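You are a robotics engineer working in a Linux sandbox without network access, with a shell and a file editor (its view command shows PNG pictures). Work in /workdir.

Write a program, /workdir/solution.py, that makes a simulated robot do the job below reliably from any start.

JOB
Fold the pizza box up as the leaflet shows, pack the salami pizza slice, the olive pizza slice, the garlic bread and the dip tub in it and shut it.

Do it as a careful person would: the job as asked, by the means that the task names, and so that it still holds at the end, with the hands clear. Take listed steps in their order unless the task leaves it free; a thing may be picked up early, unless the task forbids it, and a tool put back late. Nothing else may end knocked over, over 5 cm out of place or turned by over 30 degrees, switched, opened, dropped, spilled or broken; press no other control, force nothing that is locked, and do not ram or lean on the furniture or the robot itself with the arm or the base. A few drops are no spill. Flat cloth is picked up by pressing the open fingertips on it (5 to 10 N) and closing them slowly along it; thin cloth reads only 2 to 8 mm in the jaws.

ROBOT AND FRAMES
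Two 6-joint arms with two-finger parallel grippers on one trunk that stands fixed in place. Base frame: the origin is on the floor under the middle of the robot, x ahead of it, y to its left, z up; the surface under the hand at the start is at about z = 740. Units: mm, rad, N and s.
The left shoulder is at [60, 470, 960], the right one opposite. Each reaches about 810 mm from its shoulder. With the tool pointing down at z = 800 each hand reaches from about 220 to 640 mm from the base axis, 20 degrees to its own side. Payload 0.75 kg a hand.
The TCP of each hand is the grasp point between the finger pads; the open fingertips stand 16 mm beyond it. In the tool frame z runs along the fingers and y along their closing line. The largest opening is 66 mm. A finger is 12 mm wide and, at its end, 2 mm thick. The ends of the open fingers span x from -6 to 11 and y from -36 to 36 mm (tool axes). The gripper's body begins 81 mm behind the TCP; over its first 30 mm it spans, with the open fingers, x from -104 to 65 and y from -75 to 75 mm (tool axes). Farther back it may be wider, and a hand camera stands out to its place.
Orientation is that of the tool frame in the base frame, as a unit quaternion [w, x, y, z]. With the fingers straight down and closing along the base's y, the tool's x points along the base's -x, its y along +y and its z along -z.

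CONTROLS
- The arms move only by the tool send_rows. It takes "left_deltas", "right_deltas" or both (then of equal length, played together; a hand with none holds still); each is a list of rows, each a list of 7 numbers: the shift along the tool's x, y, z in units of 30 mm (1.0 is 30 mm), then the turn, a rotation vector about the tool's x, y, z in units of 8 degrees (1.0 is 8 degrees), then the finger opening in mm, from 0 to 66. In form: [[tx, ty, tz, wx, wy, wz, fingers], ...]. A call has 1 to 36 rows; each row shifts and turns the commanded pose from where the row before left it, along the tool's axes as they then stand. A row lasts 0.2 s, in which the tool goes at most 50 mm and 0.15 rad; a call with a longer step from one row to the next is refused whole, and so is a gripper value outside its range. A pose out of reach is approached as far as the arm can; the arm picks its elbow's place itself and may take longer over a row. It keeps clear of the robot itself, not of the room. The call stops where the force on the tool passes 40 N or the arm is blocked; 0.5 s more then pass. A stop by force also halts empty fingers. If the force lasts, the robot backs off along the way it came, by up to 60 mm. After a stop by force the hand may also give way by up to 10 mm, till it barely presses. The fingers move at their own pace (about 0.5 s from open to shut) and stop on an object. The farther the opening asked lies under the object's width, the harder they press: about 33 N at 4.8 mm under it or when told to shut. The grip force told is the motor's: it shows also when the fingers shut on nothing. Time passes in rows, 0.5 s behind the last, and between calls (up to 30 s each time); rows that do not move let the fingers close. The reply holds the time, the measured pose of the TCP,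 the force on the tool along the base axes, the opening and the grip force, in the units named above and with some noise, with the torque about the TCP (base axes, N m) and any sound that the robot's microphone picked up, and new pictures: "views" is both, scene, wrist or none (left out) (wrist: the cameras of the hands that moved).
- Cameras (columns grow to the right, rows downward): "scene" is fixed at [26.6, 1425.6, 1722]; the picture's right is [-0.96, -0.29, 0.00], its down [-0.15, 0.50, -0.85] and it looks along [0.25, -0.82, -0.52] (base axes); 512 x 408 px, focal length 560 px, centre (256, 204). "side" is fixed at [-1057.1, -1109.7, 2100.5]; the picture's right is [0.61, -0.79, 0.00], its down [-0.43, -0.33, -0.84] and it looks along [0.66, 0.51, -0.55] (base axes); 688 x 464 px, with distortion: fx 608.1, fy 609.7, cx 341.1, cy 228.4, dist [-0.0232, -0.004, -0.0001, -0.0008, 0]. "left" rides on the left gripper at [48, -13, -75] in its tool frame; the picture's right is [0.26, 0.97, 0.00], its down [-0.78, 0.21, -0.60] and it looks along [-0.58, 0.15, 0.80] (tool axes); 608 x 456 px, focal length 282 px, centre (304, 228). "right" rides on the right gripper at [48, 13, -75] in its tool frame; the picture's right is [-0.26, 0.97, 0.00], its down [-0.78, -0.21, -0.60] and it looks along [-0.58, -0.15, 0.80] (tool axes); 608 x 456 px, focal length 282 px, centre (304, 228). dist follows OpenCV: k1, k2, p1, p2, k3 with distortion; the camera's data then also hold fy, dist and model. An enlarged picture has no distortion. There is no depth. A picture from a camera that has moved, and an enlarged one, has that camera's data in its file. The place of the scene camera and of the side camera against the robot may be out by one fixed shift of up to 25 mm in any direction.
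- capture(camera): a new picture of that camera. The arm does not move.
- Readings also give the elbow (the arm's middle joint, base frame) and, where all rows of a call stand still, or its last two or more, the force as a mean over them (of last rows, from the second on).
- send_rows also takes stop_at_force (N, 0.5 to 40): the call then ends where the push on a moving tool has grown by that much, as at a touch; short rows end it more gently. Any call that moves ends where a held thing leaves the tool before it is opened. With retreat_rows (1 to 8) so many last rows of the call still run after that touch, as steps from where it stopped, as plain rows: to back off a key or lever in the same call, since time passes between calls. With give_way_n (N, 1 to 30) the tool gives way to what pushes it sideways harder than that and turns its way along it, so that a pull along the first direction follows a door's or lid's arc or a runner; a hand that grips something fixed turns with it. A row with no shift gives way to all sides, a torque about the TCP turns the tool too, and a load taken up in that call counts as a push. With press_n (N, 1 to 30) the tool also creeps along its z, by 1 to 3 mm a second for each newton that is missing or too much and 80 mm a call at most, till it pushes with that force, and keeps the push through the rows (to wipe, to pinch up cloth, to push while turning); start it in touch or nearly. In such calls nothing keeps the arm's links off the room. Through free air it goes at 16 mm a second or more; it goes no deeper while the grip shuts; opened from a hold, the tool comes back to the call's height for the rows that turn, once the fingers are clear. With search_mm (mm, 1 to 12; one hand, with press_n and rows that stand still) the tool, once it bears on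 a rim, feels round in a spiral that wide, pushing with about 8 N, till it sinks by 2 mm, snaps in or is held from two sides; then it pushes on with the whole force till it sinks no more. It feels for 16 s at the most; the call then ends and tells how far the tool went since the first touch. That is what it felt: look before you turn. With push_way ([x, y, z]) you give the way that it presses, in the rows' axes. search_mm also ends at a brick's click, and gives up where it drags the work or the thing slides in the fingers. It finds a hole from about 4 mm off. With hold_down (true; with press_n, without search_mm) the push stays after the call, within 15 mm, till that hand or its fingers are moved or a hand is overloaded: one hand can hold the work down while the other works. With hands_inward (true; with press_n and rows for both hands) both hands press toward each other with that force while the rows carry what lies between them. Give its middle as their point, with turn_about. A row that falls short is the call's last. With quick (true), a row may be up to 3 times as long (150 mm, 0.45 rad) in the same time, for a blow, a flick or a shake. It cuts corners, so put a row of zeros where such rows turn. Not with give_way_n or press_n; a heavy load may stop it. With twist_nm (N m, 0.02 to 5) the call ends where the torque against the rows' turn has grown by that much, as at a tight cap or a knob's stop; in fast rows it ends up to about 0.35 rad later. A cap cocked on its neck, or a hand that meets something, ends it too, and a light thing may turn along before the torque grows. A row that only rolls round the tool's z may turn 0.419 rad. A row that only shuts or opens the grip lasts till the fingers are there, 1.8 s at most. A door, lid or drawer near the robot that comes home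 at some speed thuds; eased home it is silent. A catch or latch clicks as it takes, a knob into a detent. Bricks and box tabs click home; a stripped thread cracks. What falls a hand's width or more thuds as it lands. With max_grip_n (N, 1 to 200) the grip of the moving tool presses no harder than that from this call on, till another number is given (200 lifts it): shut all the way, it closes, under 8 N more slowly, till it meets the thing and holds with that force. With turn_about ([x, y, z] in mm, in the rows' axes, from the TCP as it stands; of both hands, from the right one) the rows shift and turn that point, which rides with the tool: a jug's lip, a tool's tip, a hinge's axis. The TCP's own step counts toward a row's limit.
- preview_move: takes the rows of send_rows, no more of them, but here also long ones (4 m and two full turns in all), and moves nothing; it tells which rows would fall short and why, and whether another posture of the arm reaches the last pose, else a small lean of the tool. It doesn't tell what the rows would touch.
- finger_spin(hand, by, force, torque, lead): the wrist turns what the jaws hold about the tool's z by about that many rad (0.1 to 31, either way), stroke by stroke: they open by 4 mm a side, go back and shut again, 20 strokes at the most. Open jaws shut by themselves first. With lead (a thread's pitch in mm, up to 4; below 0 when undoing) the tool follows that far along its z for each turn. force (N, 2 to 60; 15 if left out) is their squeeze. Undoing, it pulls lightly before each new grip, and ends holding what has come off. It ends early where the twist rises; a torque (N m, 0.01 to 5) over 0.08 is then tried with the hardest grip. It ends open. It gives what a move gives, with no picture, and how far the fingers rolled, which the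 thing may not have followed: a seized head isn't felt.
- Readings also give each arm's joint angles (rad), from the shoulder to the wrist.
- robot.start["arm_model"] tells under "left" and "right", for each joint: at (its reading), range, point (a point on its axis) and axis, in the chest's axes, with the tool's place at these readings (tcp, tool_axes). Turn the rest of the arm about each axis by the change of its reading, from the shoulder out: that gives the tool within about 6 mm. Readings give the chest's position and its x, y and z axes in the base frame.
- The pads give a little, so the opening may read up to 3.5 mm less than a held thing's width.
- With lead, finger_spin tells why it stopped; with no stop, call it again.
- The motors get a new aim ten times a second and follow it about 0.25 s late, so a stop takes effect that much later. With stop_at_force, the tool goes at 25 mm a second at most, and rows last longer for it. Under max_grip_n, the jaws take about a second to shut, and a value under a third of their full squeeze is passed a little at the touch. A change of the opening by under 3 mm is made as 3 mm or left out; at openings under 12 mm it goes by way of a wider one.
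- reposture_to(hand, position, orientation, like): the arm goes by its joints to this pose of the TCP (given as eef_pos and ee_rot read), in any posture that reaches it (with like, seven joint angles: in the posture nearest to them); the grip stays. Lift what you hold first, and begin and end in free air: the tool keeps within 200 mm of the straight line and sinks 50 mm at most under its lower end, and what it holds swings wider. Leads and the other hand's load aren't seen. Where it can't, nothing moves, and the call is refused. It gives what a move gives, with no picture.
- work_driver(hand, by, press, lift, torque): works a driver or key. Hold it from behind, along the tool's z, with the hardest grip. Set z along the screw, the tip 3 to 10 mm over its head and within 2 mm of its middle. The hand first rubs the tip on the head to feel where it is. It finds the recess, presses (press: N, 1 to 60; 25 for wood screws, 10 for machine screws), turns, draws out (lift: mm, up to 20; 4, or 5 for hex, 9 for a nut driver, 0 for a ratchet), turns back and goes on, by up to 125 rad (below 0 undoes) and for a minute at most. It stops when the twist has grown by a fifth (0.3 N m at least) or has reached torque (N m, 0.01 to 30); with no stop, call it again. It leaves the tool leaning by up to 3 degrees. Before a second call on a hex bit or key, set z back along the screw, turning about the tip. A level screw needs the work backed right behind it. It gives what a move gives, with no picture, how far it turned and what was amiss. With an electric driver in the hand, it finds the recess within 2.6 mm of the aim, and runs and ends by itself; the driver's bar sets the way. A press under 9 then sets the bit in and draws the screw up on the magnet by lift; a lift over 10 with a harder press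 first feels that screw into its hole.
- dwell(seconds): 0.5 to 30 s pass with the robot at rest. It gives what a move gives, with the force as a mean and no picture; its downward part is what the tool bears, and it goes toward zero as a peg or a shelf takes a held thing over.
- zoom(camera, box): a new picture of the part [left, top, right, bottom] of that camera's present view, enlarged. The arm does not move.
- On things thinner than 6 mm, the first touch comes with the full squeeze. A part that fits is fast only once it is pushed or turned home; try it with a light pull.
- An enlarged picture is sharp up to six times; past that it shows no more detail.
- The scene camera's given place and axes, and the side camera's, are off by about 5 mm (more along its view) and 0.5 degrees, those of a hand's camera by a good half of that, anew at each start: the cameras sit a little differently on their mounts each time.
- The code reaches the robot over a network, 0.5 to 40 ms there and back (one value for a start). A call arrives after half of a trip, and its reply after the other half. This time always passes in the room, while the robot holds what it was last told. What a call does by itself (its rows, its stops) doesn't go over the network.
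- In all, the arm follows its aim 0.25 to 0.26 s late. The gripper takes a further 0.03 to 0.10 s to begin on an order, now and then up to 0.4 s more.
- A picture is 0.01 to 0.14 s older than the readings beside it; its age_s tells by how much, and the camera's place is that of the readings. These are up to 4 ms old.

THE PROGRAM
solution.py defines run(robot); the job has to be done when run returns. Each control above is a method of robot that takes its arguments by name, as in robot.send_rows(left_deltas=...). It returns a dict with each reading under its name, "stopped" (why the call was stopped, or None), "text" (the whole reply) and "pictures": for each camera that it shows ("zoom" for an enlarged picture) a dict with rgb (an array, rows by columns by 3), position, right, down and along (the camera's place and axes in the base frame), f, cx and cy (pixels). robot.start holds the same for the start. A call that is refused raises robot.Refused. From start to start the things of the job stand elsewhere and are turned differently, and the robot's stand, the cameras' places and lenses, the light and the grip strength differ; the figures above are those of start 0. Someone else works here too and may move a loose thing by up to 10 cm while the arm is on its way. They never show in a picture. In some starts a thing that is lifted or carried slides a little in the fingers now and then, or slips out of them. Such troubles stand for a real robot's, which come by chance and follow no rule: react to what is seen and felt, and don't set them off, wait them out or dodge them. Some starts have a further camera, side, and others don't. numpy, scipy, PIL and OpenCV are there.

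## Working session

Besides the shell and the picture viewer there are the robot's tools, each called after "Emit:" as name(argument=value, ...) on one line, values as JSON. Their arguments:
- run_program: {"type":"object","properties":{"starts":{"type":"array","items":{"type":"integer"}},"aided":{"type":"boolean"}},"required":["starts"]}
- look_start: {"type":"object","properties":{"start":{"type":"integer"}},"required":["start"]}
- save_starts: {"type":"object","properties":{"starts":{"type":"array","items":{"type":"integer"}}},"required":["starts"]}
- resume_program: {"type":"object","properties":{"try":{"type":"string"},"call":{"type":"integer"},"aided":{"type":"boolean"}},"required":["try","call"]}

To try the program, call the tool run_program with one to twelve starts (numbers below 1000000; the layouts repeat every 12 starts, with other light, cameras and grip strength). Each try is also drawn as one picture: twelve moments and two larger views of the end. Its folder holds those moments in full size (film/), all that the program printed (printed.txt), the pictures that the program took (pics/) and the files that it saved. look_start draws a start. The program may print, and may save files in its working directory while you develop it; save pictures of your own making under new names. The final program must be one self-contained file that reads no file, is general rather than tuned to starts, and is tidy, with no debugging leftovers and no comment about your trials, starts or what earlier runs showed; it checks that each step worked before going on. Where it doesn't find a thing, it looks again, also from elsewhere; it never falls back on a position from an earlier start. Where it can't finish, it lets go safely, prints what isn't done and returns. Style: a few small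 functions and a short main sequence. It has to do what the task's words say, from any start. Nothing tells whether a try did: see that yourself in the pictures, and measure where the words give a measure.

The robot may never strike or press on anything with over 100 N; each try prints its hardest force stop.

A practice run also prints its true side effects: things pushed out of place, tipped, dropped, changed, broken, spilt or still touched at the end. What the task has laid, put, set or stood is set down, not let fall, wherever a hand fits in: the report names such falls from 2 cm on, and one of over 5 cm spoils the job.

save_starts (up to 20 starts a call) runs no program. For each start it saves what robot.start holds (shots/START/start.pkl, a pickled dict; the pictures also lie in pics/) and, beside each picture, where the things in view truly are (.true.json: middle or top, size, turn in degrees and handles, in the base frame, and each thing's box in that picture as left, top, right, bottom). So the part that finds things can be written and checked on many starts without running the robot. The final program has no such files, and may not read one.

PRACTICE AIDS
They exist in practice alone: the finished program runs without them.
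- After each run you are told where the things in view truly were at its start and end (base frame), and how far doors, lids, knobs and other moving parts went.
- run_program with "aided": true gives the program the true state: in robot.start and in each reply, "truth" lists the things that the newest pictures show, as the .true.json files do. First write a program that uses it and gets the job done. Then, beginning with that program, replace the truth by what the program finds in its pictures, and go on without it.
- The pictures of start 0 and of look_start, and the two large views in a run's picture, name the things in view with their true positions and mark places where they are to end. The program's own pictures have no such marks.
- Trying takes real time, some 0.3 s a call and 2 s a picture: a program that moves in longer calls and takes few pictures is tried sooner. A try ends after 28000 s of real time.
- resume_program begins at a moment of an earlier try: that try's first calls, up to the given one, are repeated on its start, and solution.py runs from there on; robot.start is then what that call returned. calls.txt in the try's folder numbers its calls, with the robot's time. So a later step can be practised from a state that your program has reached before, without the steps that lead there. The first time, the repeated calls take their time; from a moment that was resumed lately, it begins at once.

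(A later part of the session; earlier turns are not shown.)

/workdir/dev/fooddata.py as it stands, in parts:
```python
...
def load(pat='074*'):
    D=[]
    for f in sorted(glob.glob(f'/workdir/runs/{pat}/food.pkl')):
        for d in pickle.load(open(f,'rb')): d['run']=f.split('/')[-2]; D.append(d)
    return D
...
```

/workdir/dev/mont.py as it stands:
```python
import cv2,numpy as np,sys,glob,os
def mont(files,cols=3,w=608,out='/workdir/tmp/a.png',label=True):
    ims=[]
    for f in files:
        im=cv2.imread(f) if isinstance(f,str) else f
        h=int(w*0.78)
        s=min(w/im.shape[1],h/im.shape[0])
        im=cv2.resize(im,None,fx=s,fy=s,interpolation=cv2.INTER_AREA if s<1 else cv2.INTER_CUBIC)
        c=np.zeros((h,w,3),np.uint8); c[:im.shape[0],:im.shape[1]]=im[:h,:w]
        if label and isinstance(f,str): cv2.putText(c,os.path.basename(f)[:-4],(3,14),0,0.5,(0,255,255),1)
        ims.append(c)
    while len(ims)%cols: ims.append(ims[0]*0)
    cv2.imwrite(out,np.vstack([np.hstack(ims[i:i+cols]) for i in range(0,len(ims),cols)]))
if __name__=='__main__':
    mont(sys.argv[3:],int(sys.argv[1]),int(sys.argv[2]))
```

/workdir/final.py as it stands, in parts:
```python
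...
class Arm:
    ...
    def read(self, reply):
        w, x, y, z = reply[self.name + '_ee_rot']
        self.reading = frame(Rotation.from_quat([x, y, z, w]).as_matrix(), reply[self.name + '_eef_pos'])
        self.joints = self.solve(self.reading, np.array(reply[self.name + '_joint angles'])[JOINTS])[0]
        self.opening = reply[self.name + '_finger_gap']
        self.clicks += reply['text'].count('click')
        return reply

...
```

View /workdir/tmp/a.png

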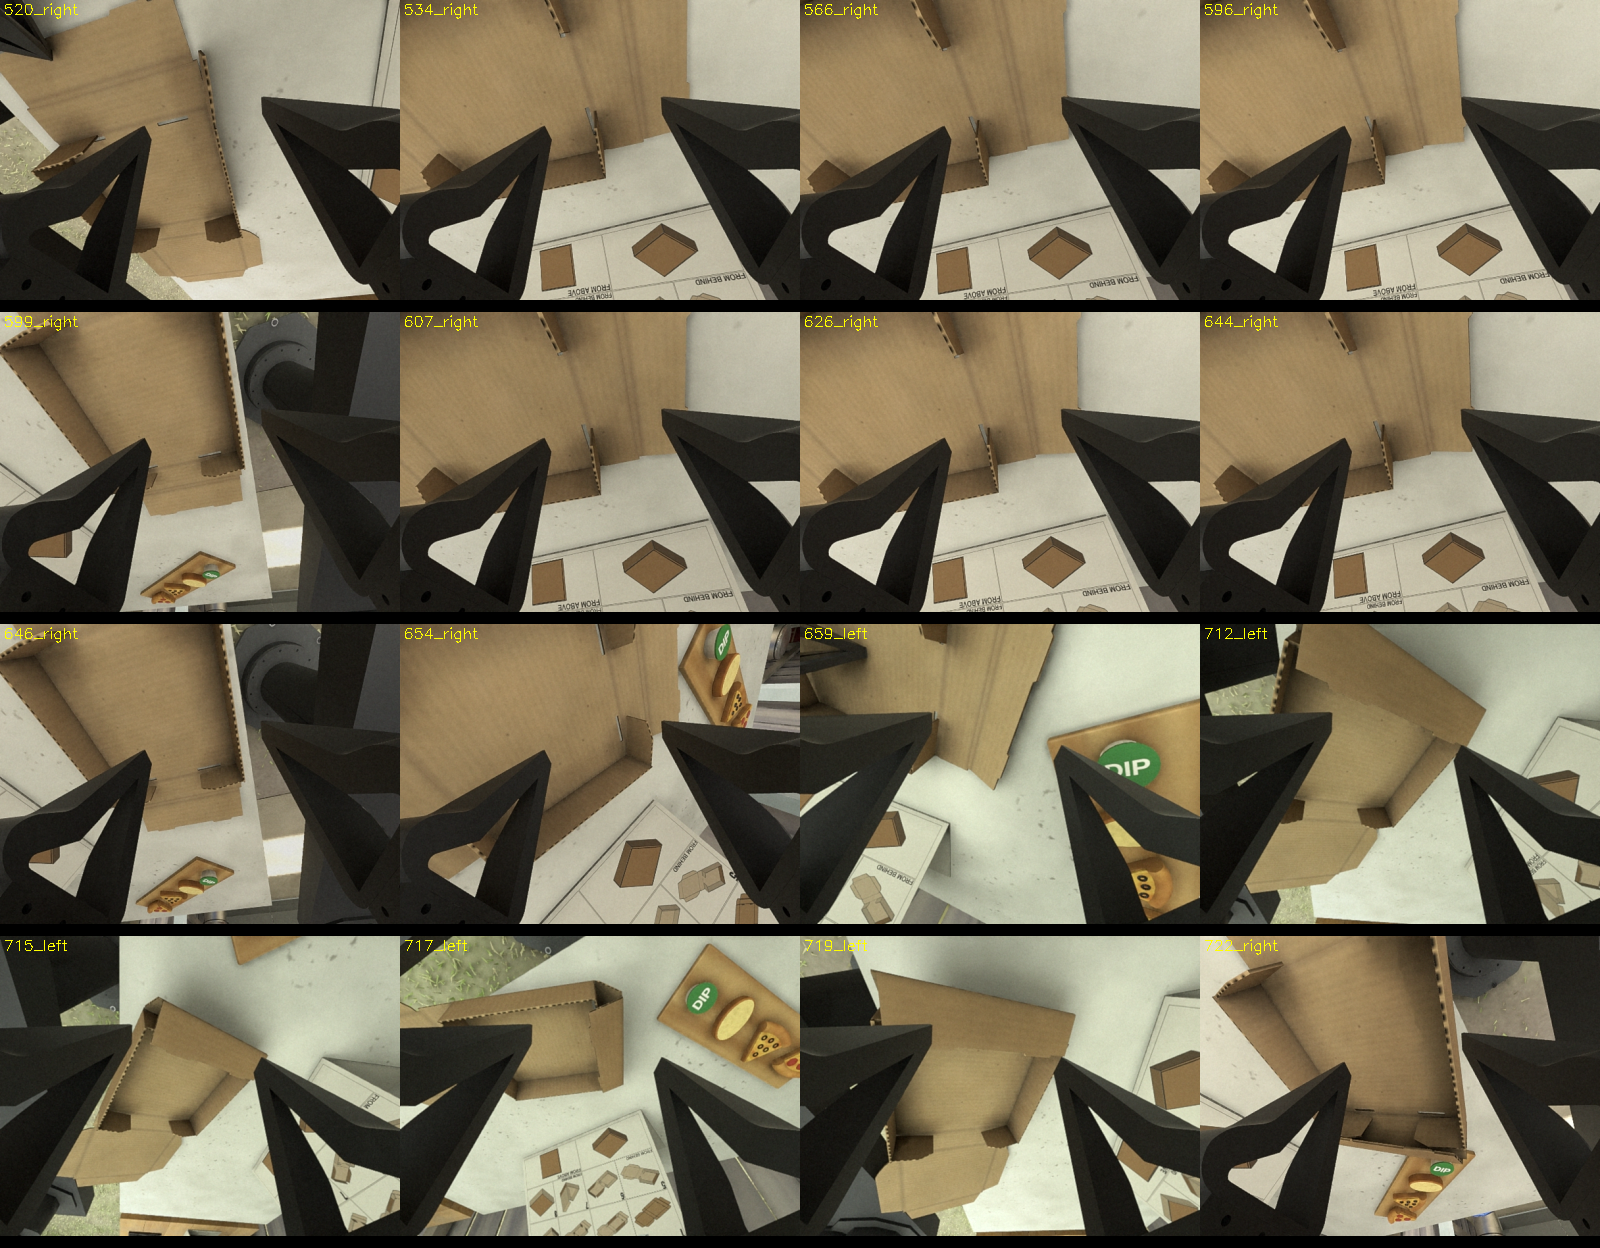

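View /workdir/runs/115_start112/film.png

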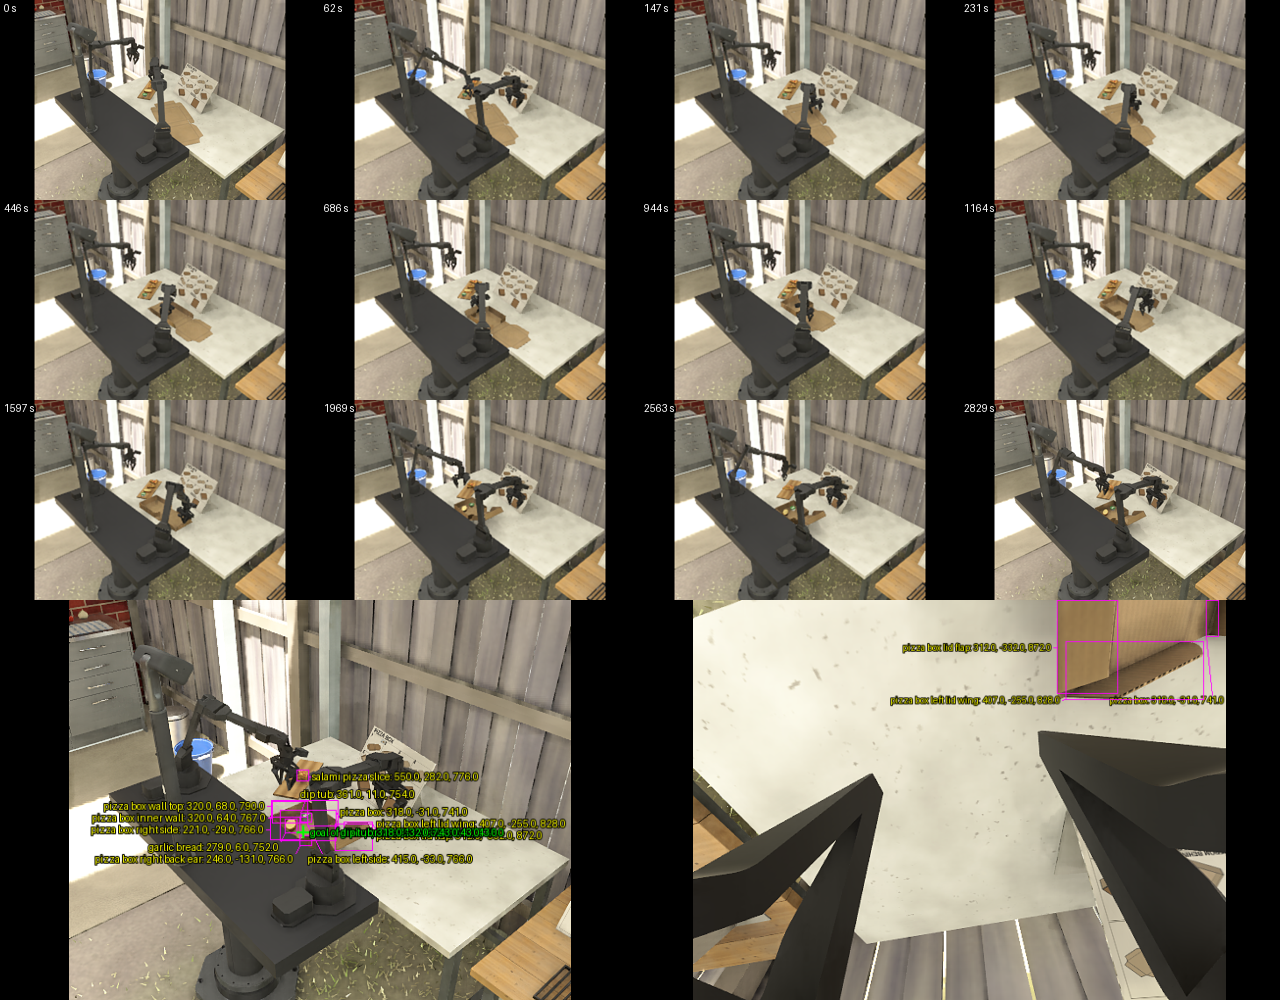

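```bash
cd /workdir && ls runs/115_start112/pics/*.png | xargs -n1 basename | sort -n | awk -F_ '$1>1380' | tr '\n' ' '; echo; awk '$1>1335 && $1<1450' runs/115_start112/calls.txt | awk '{printf "%s:%s%s ", $1, $2, ($4=="send_rows"?"":"("$4")")}'
```

```text
1381_left.png 1383_left.png 1385_left.png 1388_left.png 1390_left.png 1392_left.png 1394_left.png 1396_left.png 1398_left.png 1401_left.png 1403_left.png 1405_left.png 1407_left.png 1415_left.png 1416_left.png 1418_left.png 1420_left.png 1422_left.png 1424_left.png 1426_left.png 1428_left.png 1430_left.png 1432_left.png 1435_left.png 1437_left.png 1439_left.png 1441_left.png 1443_left.png 1451_left.png 1452_left.png 1454_left.png 1456_left.png 1459_left.png 1461_left.png 1463_left.png 1465_left.png 1467_left.png 1469_left.png 1472_left.png 1474_left.png 1476_left.png 1478_left.png 1494_left.png 1496_left.png 1497_left.png 1499_left.png 1501_left.png 1504_left.png 1506_left.png 1508_left.png 1510_left.png 1512_left.png 1514_left.png 1516_left.png 1518_left.png 1520_left.png 1522_left.png 1524_left.png 1532_left.png 1533_left.png 1535_left.png 1537_left.png 1540_left.png 1542_left.png 1544_left.png 1546_left.png 1548_left.png 1550_left.png 1552_left.png 1556_left.png 1558_left.png 1560_left.png 1562_left.png 1564_left.png 1566_left.png 1569_left.png 1579_left.png 1580_left.png 1582_left.png 1584_left.png 1586_left.png 1588_left.png 1590_left.png 1592_left.png 1594_left.png 1596_left.png 1598_left.png 1600_left.png 1602_left.png 1605_left.png 1607_left.png 1615_left.png 1616_left.png 1618_left.png 1620_left.png 1622_left.png 1625_left.png 1627_left.png 1629_left.png 1631_left.png 1634_left.png 1636_left.png 1638_left.png 1640_left.png 1642_left.png 1645_left.png 1647_left.png 1649_left.png 1651_left.png 1659_left.png 1660_left.png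 1662_left.png 1664_left.png 
1336:2235.6 1337:2235.7(capture) 1338:2238.0 1339:2238.9 1340:2239.9 1341:2241.4 1342:2242.6 1343:2243.9 1344:2247.2 1345:2247.3(capture) 1346:2247.9(capture) 1347:2254.3 1348:2254.3(capture) 1349:2262.3 1350:2262.3(capture) 1351:2269.9 1352:2269.9(capture) 1353:2276.0 1354:2276.0(capture) 1355:2282.7 1356:2282.7(capture) 1357:2288.6 1358:2288.6(capture) 1359:2293.7 1360:2293.7(capture) 1361:2301.3 1362:2301.3(capture) 1363:2309.5 1364:2309.5(capture) 1365:2317.3 1366:2317.3(capture) 1367:2323.1 1368:2323.1(capture) 1369:2329.6 1370:2329.7(capture) 1371:2335.2 1372:2335.2(capture) 1373:2337.2 1374:2338.3 1375:2339.2 1376:2340.8 1377:2341.9 1378:2343.2 1379:2346.6 1380:2346.6(capture) 1381:2347.3(capture) 1382:2352.2 1383:2352.2(capture) 1384:2354.7 1385:2354.7(capture) 1386:2357.2 1387:2359.6 1388:2359.6(capture) 1389:2366.0 1390:2366.1(capture) 1391:2368.2 1392:2368.2(capture) 1393:2370.9 1394:2370.9(capture) 1395:2373.4 1396:2373.4(capture) 1397:2375.5 1398:2375.5(capture) 1399:2377.9 1400:2380.2 1401:2380.2(capture) 1402:2385.6 1403:2385.6(capture) 1404:2388.3 1405:2388.3(capture) 1406:2390.4 1407:2390.4(capture) 1408:2392.0 1409:2392.7 1410:2393.4 1411:2394.8 1412:2395.5 1413:2396.2 1414:2397.1 1415:2398.8 1416:2399.6 1417:2400.6 1418:2403.1(dwell) 1419:2404.4 1420:2405.2 1421:2406.3 1422:2407.1 1423:2407.1(capture) 1424:2411.7 1425:2411.7(capture) 1426:2412.4(capture) 1427:2419.2 1428:2419.2(capture) 1429:2426.2 1430:2426.3(capture) 1431:2434.2 1432:2434.2(capture) 1433:2440.2 1434:2440.3(capture) 1435:2448.0 1436:2448.0(capture) 1437:2453.7 1438:2453.7(capture) 1439:2458.7 1440:2458.7(capture) 1441:2466.7 1442:2466.7(capture) 1443:2474.0 1444:2474.0(capture) 1445:2481.9 1446:2481.9(capture) 1447:2488.1 1448:2488.1(capture) 1449:2495.9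 
```

```bash
cd /workdir && L=$(ls runs/115_start112/pics/*_left.png | xargs -n1 basename | sort -n | awk -F_ '$1>1000' | head -24); echo $L; python3 dev/mont.py 5 320 $(for f in $L; do echo runs/115_start112/pics/$f; done);  awk '$1>1020 && $1<1130' runs/115_start112/calls.txt | awk '{printf "%s:%s%s ", $1, $2, ($4=="send_rows"?"":"("$4")")}'
```

```text
1106_left.png 1147_left.png 1148_left.png 1150_left.png 1152_left.png 1154_left.png 1156_left.png 1158_left.png 1160_left.png 1180_left.png 1182_left.png 1183_left.png 1186_left.png 1188_left.png 1190_left.png 1192_left.png 1200_left.png 1201_left.png 1203_left.png 1206_left.png 1208_left.png 1210_left.png 1212_left.png 1214_left.png
1021:1578.7(capture) 1022:1582.2 1023:1583.4 1024:1585.4 1025:1589.6 1026:1594.1(dwell) 1027:1597.1 1028:1598.2 1029:1599.6 1030:1600.5 1031:1600.5(capture) 1032:1605.6 1033:1605.7(capture) 1034:1607.8 1035:1608.8 1036:1609.7 1037:1610.6 1038:1611.8 1039:1613.1 1040:1616.3 1041:1620.1 1042:1620.1(capture) 1043:1622.3 1044:1623.9 1045:1624.8 1046:1624.9(capture) 1047:1627.9 1048:1629.0 1049:1633.4 1050:1637.9(dwell) 1051:1640.0 1052:1641.2 1053:1642.1 1054:1642.2(capture) 1055:1647.0 1056:1647.0(capture) 1057:1648.9 1058:1650.1 1059:1651.0 1060:1656.5 1061:1661.0(dwell) 1062:1663.4 1063:1664.5 1064:1665.6 1065:1666.6 1066:1669.0 1067:1669.0(capture) 1068:1672.6 1069:1673.3 1070:1677.2 1071:1679.7 1072:1679.7(capture) 1073:1681.9 1074:1682.9 1075:1683.8 1076:1685.1 1077:1686.3 1078:1687.6 1079:1688.5 1080:1692.5 1081:1697.5 1082:1697.5(capture) 1083:1698.0(capture) 1084:1704.0 1085:1704.0(capture) 1086:1711.2 1087:1711.2(capture) 1088:1719.5 1089:1719.5(capture) 1090:1727.8 1091:1727.9(capture) 1092:1736.1 1093:1736.1(capture) 1094:1738.3 1095:1738.4(capture) 1096:1740.3 1097:1741.0 1098:1741.8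 1099:1742.5 1100:1743.8 1101:1744.6 1102:1746.4 1103:1747.2 1104:1748.0 1105:1748.9 1106:1751.4(dwell) 1107:1752.8 1108:1754.3(dwell) 1109:1757.6 1110:1760.5 1111:1761.9 1112:1762.6 1113:1763.5 1114:1764.3 1115:1764.3(capture) 1116:1767.8 1117:1767.9(capture) 1118:1768.3(capture) 1119:1773.0 1120:1773.1(capture) 1121:1780.6 1122:1780.6(capture) 1123:1784.7 1124:1784.7(capture) 1125:1789.3 1126:1789.3(capture) 1127:1791.3 1128:1792.3 1129:1793.2 
```

View /workdir/tmp/a.png

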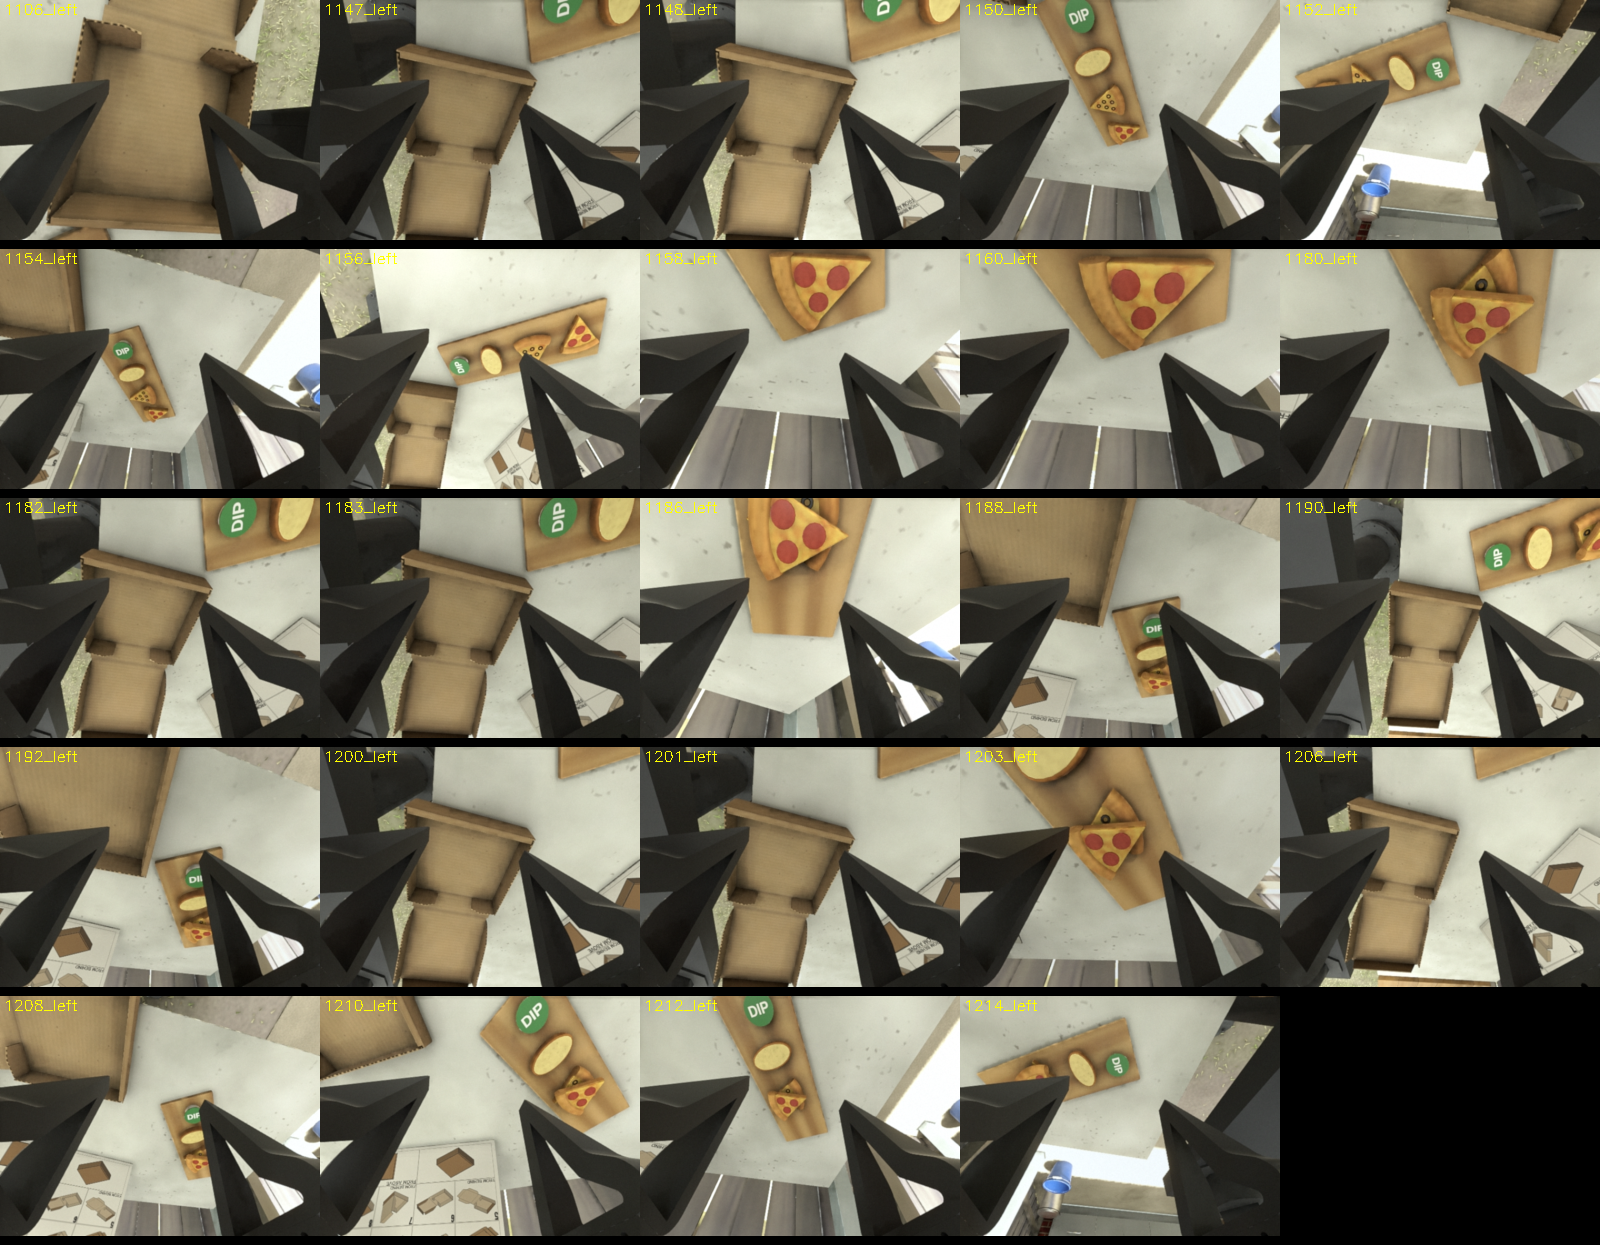

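```bash
cd /workdir && python3 - <<'E'
import re,glob
for d in sorted(glob.glob('runs/104_start*')):
    t=open(d+'/log.txt').read()
    a=t.find('== s2'); b=t.find('== s3')
    seg=t[a:b if b>0 else None]
    seg=re.sub(r' e-?\d+,-?\d+,-?\d+ h\d+-\d+','',seg); seg=re.sub(r'\[e[^\]]*\]|\[\]','',seg); seg=re.sub(r' o-?[\d.]+ f\d+','',seg); seg=re.sub(r'>>\d+ \[[^\]]*\]','!',seg)
    print(d[5:],' | '.join(l.strip() for l in seg.split('\n')[1:] if l.strip())[:900]); print()
E
grep -n "wall top\|inner wall" src/b_model.py
```

```text
104_start107 [wt=-0/0] | we P20 MISS@580 1,2,-6 f15,26,-8 <1 g60/10 t-2.4 -8,-0.8><11 g60/7 t13.8 -7,-0.7><21 g58/3 t25.9 -6,-0.5>[wt=7/7] | we <7 g59/6 t-2.7 -7,-0.7><18 g58/2 t13.6 -6,-0.9><34 g56/0 t33.3 -4,0.1>[wt=14/15] | we <15 g57/3 t1.3 -6,-1.1><23 g56/0 t12.7 -5,-0.8><34 g56/0 t32.7 -4,0.1>[wt=16/15] | we <15 g62/8 t0.5 -11,-0.9><25 g60/9 t12.2 -11,-0.8><43 g56/1 t32.0 -9,0.0>[wt=20/20] | we <20 g62/9 t0.9 -13,-1.0><31 g60/8 t12.6 -12,-0.8><50 g55/0 t32.5 -10,0.3>[wt=25/25] | roll_over@725 True (401,-81,178) 90 97 59 90 90 90 90  ! | click_home@739 True (401,-83,179) 90 80 99 89 89 90 90

104_start20 [wt=-0/0] | we P20 <0 g60/9 t-2.6 -7,-1.1><10 g59/6 t13.7 -7,-0.9><20 g58/2 t25.6 -7,-0.4>[wt=6/6] | we MISS@490 1,4,-5 f12,19,-4 <6 g62/14 t-2.3 -10,-1.1><16 g61/12 t13.5 -9,-0.9><26 g59/7 t25.2 -8,-0.1>[wt=10/9] | we <10 g60/9 t-2.6 -8,-1.0><21 g59/5 t12.9 -8,-0.8><39 g56/0 t32.8 -8,-0.1>[wt=17/18] | we MISS@562 1,3,-4 f-0,-0,-6 <18 g58/9 t1.1 -8,-1.1><27 g57/5 t12.5 -7,-0.8><43 g55/0 t32.4 -7,0.1>[wt=21/21] | we MISS@581 1,3,-5 f-1,-1,-7 <21 g59/7 t1.8 -10,-1.1><31 g58/6 t13.1 -10,-1.0><48 g55/0 t33.1 -9,0.1>[wt=24/24] | roll_over@615 True (393,-68,179) 89 96 62 90 90 90 90  ! | click_home@629 True (393,-71,179) 90 80 99 89 89 90 90

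104_start202 [wt=-2/0] | we P20 <1 g59/8 t-2.7 -7,-0.4><11 g58/5 t14.3 -7,-0.5><21 g57/1 t26.0 -6,0.1>[wt=7/7] | we <7 g60/10 t-2.7 -8,-0.5><17 g58/6 t13.3 -7,-0.1><35 g56/0 t32.9 -7,0.2>[wt=15/15] | we MISS@530 2,3,-6 f12,17,-4 <15 g60/9 t1.2 -9,-0.6><24 g59/8 t12.7 -9,-0.3><42 g56/0 t32.6 -8,0.4>[wt=19/20] | we <20 g60/9 t0.7 -11,-0.7><30 g58/8 t12.4 -11,-0.3><48 g55/0 t32.1 -10,0.3>[wt=24/24] | roll_over@582 True (373,-61,180) 90 98 59 91 91 91 91  ! | click_home@596 True (373,-62,181) 90 81 98 89 89 90 90

104_start203 [wt=-1/0] | we P20 <1 g62/19 t-2.3 -10,-1.2><10 g61/13 t13.4 -9,-0.9><19 g60/8 t25.3 -9,-0.3>[wt=9/5] | we <5 g58/6 t-2.5 -6,-1.1><15 g57/3 t13.3 -5,-0.7><32 g55/0 t33.2 -5,0.0>[wt=18/13] | we <13 g58/5 t1.2 -8,-1.1><22 g57/1 t12.5 -8,-0.4><37 g55/0 t32.4 -7,0.3>[wt=22/17] | we <17 g60/6 t0.7 -11,-1.0><26 g58/9 t12.5 -11,-0.7><46 g55/0 t32.0 -10,0.1>[wt=28/22] | roll_over@536 True (397,-75,178) 90 97 59 90 90 90 90  ! | click_home@550 True (397,-76,179) 90 81 98 89 89 90 90

104_start204 [wt=-1/-0] | we P20 MISS@489 -0,1,-4 f17,26,-6 <1 g62/11 t-2.1 -9,-0.6><11 g60/8 t13.9 -9,-0.3><22 g59/4 t25.8 -9,0.3>[wt=7/7] | we <7 g59/6 t-2.7 -8,-0.4><18 g58/3 t13.2 -7,-0.3><36 g56/0 t33.0 -7,0.3>[wt=15/15] | we <15 g62/8 t0.4 -12,-0.8><25 g61/7 t12.0 -11,-0.1><43 g56/1 t31.9 -10,0.5>[wt=20/20] | we <20 g59/9 t1.0 -10,-0.7><30 g58/4 t12.4 -10,-0.3><48 g55/0 t32.3 -10,0.3>[wt=23/24] | we <24 g60/8 t1.3 -12,-0.5><35 g57/7 t12.9 -12,-0.2><55 g54/0 t32.6 -12,0.5>[wt=29/28] | roll_over@634 True (376,-60,180) 89 96 62 90 90 90 90  ! | click_home@648 True (376,-62,181) 90 80 99 89 89 90 90

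104_start205 [wt=-1/-0] | we P20 <1 g62/11 t-2.2 -9,-0.6><10 g61/8 t13.4 -9,-0.1><21 g60/5 t25.3 -9,0.3>[wt=7/6] | we <7 g62/10 t-2.2 -10,-0.3><17 g61/8 t12.8 -10,-0.1><36 g58/2 t32.9 -10,0.7>[wt=16/16] | we MISS@478 0,2,-3 f5,7,1 <16 g58/5 t0.8 -7,-0.3><25 g57/3 t12.2 -7,0.0><42 g55/0 t32.4 -7,0.8>[wt=19/20] | we MISS@497 -2,-3,4 f-7,-9,-2 <20 g60/8 t0.1 -10,-0.2><30 g58/4 t11.7 -10,-0.1><49 g55/0 t31.3 -10,0.8>[wt=25/25] | roll_over@531 True (401,-70,179) 90 97 60 90 91 90 91  ! | click_home@545 True (401,-71,179) 90 80 100 89 89 90 90

104_start206 [wt=-4/0] | we P20 <1 g62/16 t-2.2 -9,-1.9><10 g61/13 t13.6 -8,-1.7><18 g60/8 t25.7 -8,-1.0>[wt=9/5] | we <5 g60/11 t-2.3 -9,-1.9><15 g59/7 t12.9 -7,-1.3><32 g56/0 t32.9 -6,-0.3>[wt=19/13] | we <13 g62/8 t0.6 -12,-1.8><22 g60/8 t12.0 -12,-1.5><41 g56/0 t32.3 -10,-0.4>[wt=26/19] | roll_over@492 True (399,-70,179) 90 97 59 90 90 92 92  ! | click_home@506 True (399,-73,180) 90 80 99 89 89 90 90

104_start207 [wt=-1/-0] | we P20 <1 g65/21 t-2.1 -12,0.5><10 g60/10 t13.7 -8,0.9><20 g58/6 t25.5 -7,1.3>[wt=6/6] | we <6 g60/7 t-2.5 -8,0.7><16 g59/4 t12.8 -6,0.7><25 g57/0 t24.4 -6,1.1>[wt=10/9] | we <9 g60/8 t-2.4 -8,0.4><20 g58/4 t13.1 -7,0.6><37 g56/0 t32.4 -6,1.6>[wt=17/17] | we MISS@515 1,2,-4 f7,12,-7 <17 g58/5 t1.7 -8,0.5><26 g57/2 t13.2 -8,0.8><43 g55/0 t32.8 -7,1.7>[wt=19/21] | we <20 g62/9 t1.1 -12,0.4><31 g60/7 t12.7 -12,0.6><50 g55/0 t32.4 -12,1.8>[wt=26/26] | roll_over@570 True (386,-73,179) 91 98 58 90 90 92 92  ! | click_home@584 True (388,-74,180) 90 81 98 89 89 90 90

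104_start208 [wt=0/0] | we P20 <1 g65/21 t-2.2 -12,-0.4><11 g59/6 t13.8 -6,-0.3><21 g58/2 t25.5 -6,0.1>[wt=6/6] | we <6 g61/12 t-2.5 -8,-0.3><16 g60/8 t12.6 -8,-0.3><35 g58/0 t32.5 -8,0.5>[wt=15/15] | we MISS@505 1,1,-3 f5,8,-8 <15 g60/9 t1.5 -7,-0.4><24 g58/5 t13.0 -7,-0.1><41 g56/0 t33.1 -7,0.7>[wt=19/19] | we <19 g59/9 t0.7 -9,-0.6><29 g58/7 t12.4 -9,-0.0><48 g55/0 t32.5 -9,0.5>[wt=23/24] | we MISS@543 1,2,-3 f-1,-2,-8 <24 g57/9 t1.4 -9,-0.4><34 g56/4 t13.1 -9,-0.1><51 g54/0 t32.8 -8,0.8>[wt=25/26] | roll_over@577 True (385,-62,180) 90 97 59 90 90 90 90  ! | click_home@591 True (385,-64,180) 90 82 98 89 89 90 90

104_start209 [wt=-1/0] | we P20 <0 g61/12 t-2.7 -9,-0.9><10 g60/9 t13.5 -8,-1.0><20 g59/5 t25.3 -8,-0.5>[wt=6/6] | we <6 g61/12 t-2.7 -9,-1.2><17 g60/9 t12.8 -9,-0.9><35 g57/1 t32.7 -8,0.0>[wt=14/15] | we <15 g60/8 t1.2 -9,-1.2><24 g59/6 t12.6 -9,-1.0><41 g56/2 t32.2 -8,-0.2>[wt=20/19] | we <19 g61/6 t0.7 -12,-1.3><29 g60/9 t12.4 -12,-1.0><48 g56/0 t31.9 -11,-0.2>[wt=23/24] | we <24 g60/6 t0.8 -13,-1.5><35 g58/7 t12.1 -13,-0.7><55 g54/0 t31.7 -13,-0.1>[wt=30/29] | roll_over@635 True (395,-82,178) 90 84 6 88 88 98 97  ! | click_home@676 False (397,-87,179) 64 65 7 85 85 87 86 | NOT DONE: the tabs of the front wall did not click in | == fail @676 (397,-87,179) ns=85 nbe=85 nfe=87 fro=64 wt=65 iw=7 fs=85 fbe=84 ffe=86

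104_start21 [wt=-1/-0] | we P20 MISS@537 2,1,-5 f6,9,-7 <1 g59/5 t-2.6 -3,-0.4><1 g55/0 t13.9 -2,-0.4><1 g53/0 t25.9 -2,-0.1>[wt=2/1] | we MISS@572 2,3,-4 f13,22,-6 <1 g59/4 t-2.9 -5,-0.3><10 g57/0 t13.3 -4,-0.3><1 g54/0 t25.2 -4,0.2>[wt=2/1] | we P20 MISS@614 3,4,-4 f-2,-4,-6 <1 g59/4 t-2.7 -2,-0.4><1 g56/0 t13.9 -1,-0.2><1 g55/0 t25.8 -0,0.0>[wt=2/1] | we <0 g60/6 t-2.6 -8,-0.4><10 g59/4 t12.6 -7,-0.2><20 g58/2 t24.6 -7,0.1>[wt=6/6] | we P20 <6 g61/10 t-2.6 -9,-0.4><17 g60/4 t13.4 -9,-0.3><26 g59/1 t25.3 -8,0.1>[wt=9/10] | we <10 g62/10 t-2.5 -11,-0.2><22 g61/8 t13.1 -10,-0.2><40 g58/1 t32.7 -9,0.5>[wt=18/19] | we <19 g62/8 t0.5 -12,-0.5><29 g60/7 t11.9 -12,-0.6><48 g56/1 t31.6 -11,0.5>[wt=25/24] | roll_over@783 True (388,-72,178) 90 97 60 91 90 90 90  ! | click_home@797 True (389,-77,180) 90 80 99 89 89 90 90

104_start9 [wt=-1/0] | we P20 <1 g62/16 t-2.3 -9,0.0><11 g60/7 t13.9 -9,0.4><22 g59/2 t25.9 -8,0.9>[wt=9/7] | we <7 g58/5 t-2.5 -3,0.2><7 g56/0 t13.4 -3,0.4><7 g55/0 t33.5 -2,1.1>[wt=8/7] | we <7 g60/12 t-2.4 -9,0.1><18 g59/9 t13.1 -8,0.7><11 g55/0 t32.9 -8,1.3>[wt=13/11] | we MISS@580 2,2,-2 f-5,-6,-6 <11 g60/6 t1.2 -9,0.1><20 g60/8 t12.5 -8,0.6><36 g57/3 t32.4 -8,1.3>[wt=16/16] | we <16 g61/8 t0.6 -10,0.2><25 g60/8 t12.0 -10,0.3><43 g56/0 t32.1 -10,1.0>[wt=20/21] | we <21 g59/9 t1.1 -10,0.1><31 g58/6 t12.7 -10,0.3><49 g55/0 t32.5 -10,1.2>[wt=24/25] | roll_over@653 True (389,-79,179) 90 97 60 90 90 90 90  ! | click_home@666 True (390,-82,179) 90 81 98 89 89 90 90

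11:              'wall top': ('front', (0, -149.6), -X, [(94.2, -156.4), (94.2, -151.1)]),
12:              'inner wall': ('wall top', (0, -156.4), -X,
```

```bash
cd /workdir && ls dev; grep -l -i pretend dev/*.py runs/083*/solution.py runs/094*/solution.py 2>/dev/null; ls runs/083_start18 | head; cat runs/083_start18/solution.py 2>/dev/null | head -40; python3 - <<'E'
import json
d=json.load(open('shots/0/pics/000_left.true.json'))
for t in (d if isinstance(d,list) else d['things'])[1:7]: print({k:t[k] for k in t if k in('name','size','centre')})
E
cat src/b_model.py | head -40; cat dev/roll.py
```

```text
__pycache__
an1.py
an2.py
an3.py
an4.py
arms.py
base0.py
bite.py
bite2.py
bites.py
bites2.py
brief.py
build.py
cands.py
coll.py
dbg.py
exp.py
fooddata.py
fooddata2.py
foodtest.py
groundtest.py
harness.py
kin.py
model.py
mont.py
pic.py
plantest.py
proxy.py
refit.py
roll.py
steps.py
top.py
walltest.py
calls.txt
film
film.png
final_used.py
log.pkl
pics
printed.txt
s0.pkl
solution.py
import sys; sys.path.insert(0,'/workdir/dev')
from harness import *
import harness
def then(left,right):
    left.box.pose=F.on_table(345,30); S.B=S.E['left']@left.box.pose; harness.boxframe=lambda r,B:B
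    def hover(arm,pose,*a,**k): arm.rise(80); arm.travel(pose,66)
    F.hover=hover
    F.pack_food(left,right)
def run(robot): go(robot,0,0,None,verbose=1,then=then)
{'name': 'salami pizza slice', 'centre': [577.0, 375.0, 762.0], 'size': [77.0, 82.0, 20.0]}
{'name': 'pizza box inside', 'size': [166.0, 166.0]}
{'name': 'olive pizza slice', 'centre': [501.0, 317.0, 762.0], 'size': [77.0, 82.0, 20.0]}
{'name': 'garlic bread', 'centre': [415.0, 284.0, 761.0], 'size': [78.0, 46.0, 18.0]}
{'name': 'dip tub', 'centre': [346.0, 249.0, 763.0], 'size': [46.0, 46.0, 22.0]}
{'name': 'pizza board', 'centre': [472.0, 312.0, 746.0], 'size': [125.0, 350.0, 12.0]}
# ---------------------------------------------------------------- the shape of the box

def mirrored(half):
    return [(-x, y) for x, y in half[::-1]]


def make_panels():
    """For each panel of the flat blank: the panel it hangs on, a point and the axis of its crease, and its outline."""
    halves = {'floor': (None, (0, 0), X, [(96.5, -101.7), (96.5, 101.7)]),
              'front': ('floor', (0, -101.7), -X, [(98.2, -151.1), (98.2, -101.7)]),
              'wall top': ('front', (0, -149.6), -X, [(94.2, -156.4), (94.2, -151.1)]),
              'inner wall': ('wall top', (0, -156.4), -X,
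                             [(36, -204), (38, -207.2), (68, -207.2), (70, -204), (90.8, -204), (94, -156.4)]),
              'back': ('floor', (0, 101.7), X, [(96.8, 101.7), (96.8, 151.3)]),
              'lid': ('back', (0, 149.8), X, [(93.3, 151.3), (93.3, 344.5)]),
              'lid flap': ('lid', (0, 343), X, [(87.8, 344.5), (76, 383.5)])}
    panels = {name: (*hinge, half + mirrored(half)) for name, (*hinge, half) in halves.items()}
    side = [(96.5, -99.7), (144.8, -99.7), (144.8, 99.7), (96.5, 99.7)]
    front_ear = [(100.5, -159.5), (132.8, -159.5), (142.8, -139.5), (142.8, -99.7), (100.5, -99.7)]
    back_ear = [(100.5, 99.7), (142.8, 99.7), (142.8, 135), (132.8, 153.7), (100.5, 153.7)]
    wing = [(93.3, 156), (102, 159), (111.8, 166), (122, 181), (132.4, 200), (132.4, 321.7), (93.3, 337)]
    for s, end, place in ((1, 'near', list), (-1, 'far', mirrored)):
        panels[end + ' side'] = ('floor', (s * 96.5, 0), -s * Y, place(side))
        panels[end + ' front ear'] = (end + ' side', (0, -98.2), -X, place(front_ear))
        panels[end + ' back ear'] = (end + ' side', (0, 98.2), X, place(back_ear))
        panels[end + ' wing'] = ('lid', (s * 91.7, 0), -s * Y, place(wing))
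    return panels


def make_rims():
    """Points along the edges of both faces of each panel: place, direction and the panel's number."""
    rims = []
    for k, (*_, outline) in enumerate(PANELS.values()):
        for a, b in zip(np.array(outline), np.roll(outline, -1, 0)):
            n = int(norm(b - a) / 5)
            rims += [(*(a + (b - a) * (i + .5) / n), z, *unit(b - a), 0, k) for i in range(n) for z in (0, CARD)]
    rims = np.array(rims)
    return rims[:, :3], rims[:, 3:6], rims[:, 6].astype(int)


from bite import *
import cv2
def show(arm,tag):
    T=inv(F.FRONT.edge)@inv(S.B)@S.E[arm.name]@arm.pose(arm.joints); p=apply(T,F.TIP-arm.opening/2*F.Y)
    f=np.array(S.robot.last[arm.name+'_contact_force'])@(S.B@F.FRONT.edge)[:3,:3]
    print(tag,f'tip {p[0]:.0f},{p[1]:.0f},{p[2]:.0f} g{arm.opening:.0f} f{f[0]:.0f},{f[2]:.0f}',where(S.B),' '.join(f'{S.ang[n]:.0f}' for n in FR))
WAY=[(112, 11, 35, 0), (93, 11, 35, 0), (84, 20, 35, 0), (72, 32, 35, 0), (59, 44, 35, 0),
                    (45, 56, 30, 25), (31, 64, 25, 50), (5, 70, 20, 50), (-12, 69, 18, 50), (-24, 65, 15, 50),
                    (-31, 56, 12, 50), (-33, 46, 10, 50), (-32, 38, 7, 42), (-29, 31, 5, 36), (-20, 21, 0, 24),
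                    (-9, 16, 0, 12)]
def roll(arm,way=WAY,pics=()):
    way=np.array(way,float); L=lambda *a:F.leaning(F.FRONT,*a)
    F.hover(arm,L(90,110,-20)); arm.move(L(115,55,-35),0); arm.move(L(112,11,-35),within=2); show(arm,'start')
    for k,(a,b) in enumerate(zip(way,way[1:])):
        ok=arm.follow([(L(x,z,-lean,gap),gap) for x,z,lean,gap in ramp(a,b,int(F.norm((b-a)[:2])/7)+2)]); show(arm,f'{k} {b[:2]} {ok}')
        if k in pics: S.robot.capture(camera=arm.name)
    arm.grip(0); show(arm,'shut')
def roll2(arm,way=WAY,step=7,options=({},)):
    way=np.array(way,float); L=lambda *a:F.leaning(F.FRONT,*a)
    F.hover(arm,L(90,110,-20),options); arm.move(L(115,55,-35),0); arm.move(L(112,11,-35),within=2); show(arm,'start')
    steps=np.concatenate([ramp(a,b,int(F.norm((b-a)[:2])/step)+2) for a,b in zip(way,way[1:])])
    ok=arm.follow([(L(x,z,-lean,gap),gap) for x,z,lean,gap in steps]); show(arm,f'end {ok} {len(steps)}')
    arm.grip(0); show(arm,'shut'); print(F.apply(inv(F.FRONT.edge)@arm.at,F.TIP))
    return S.ang['inner wall']>30
```

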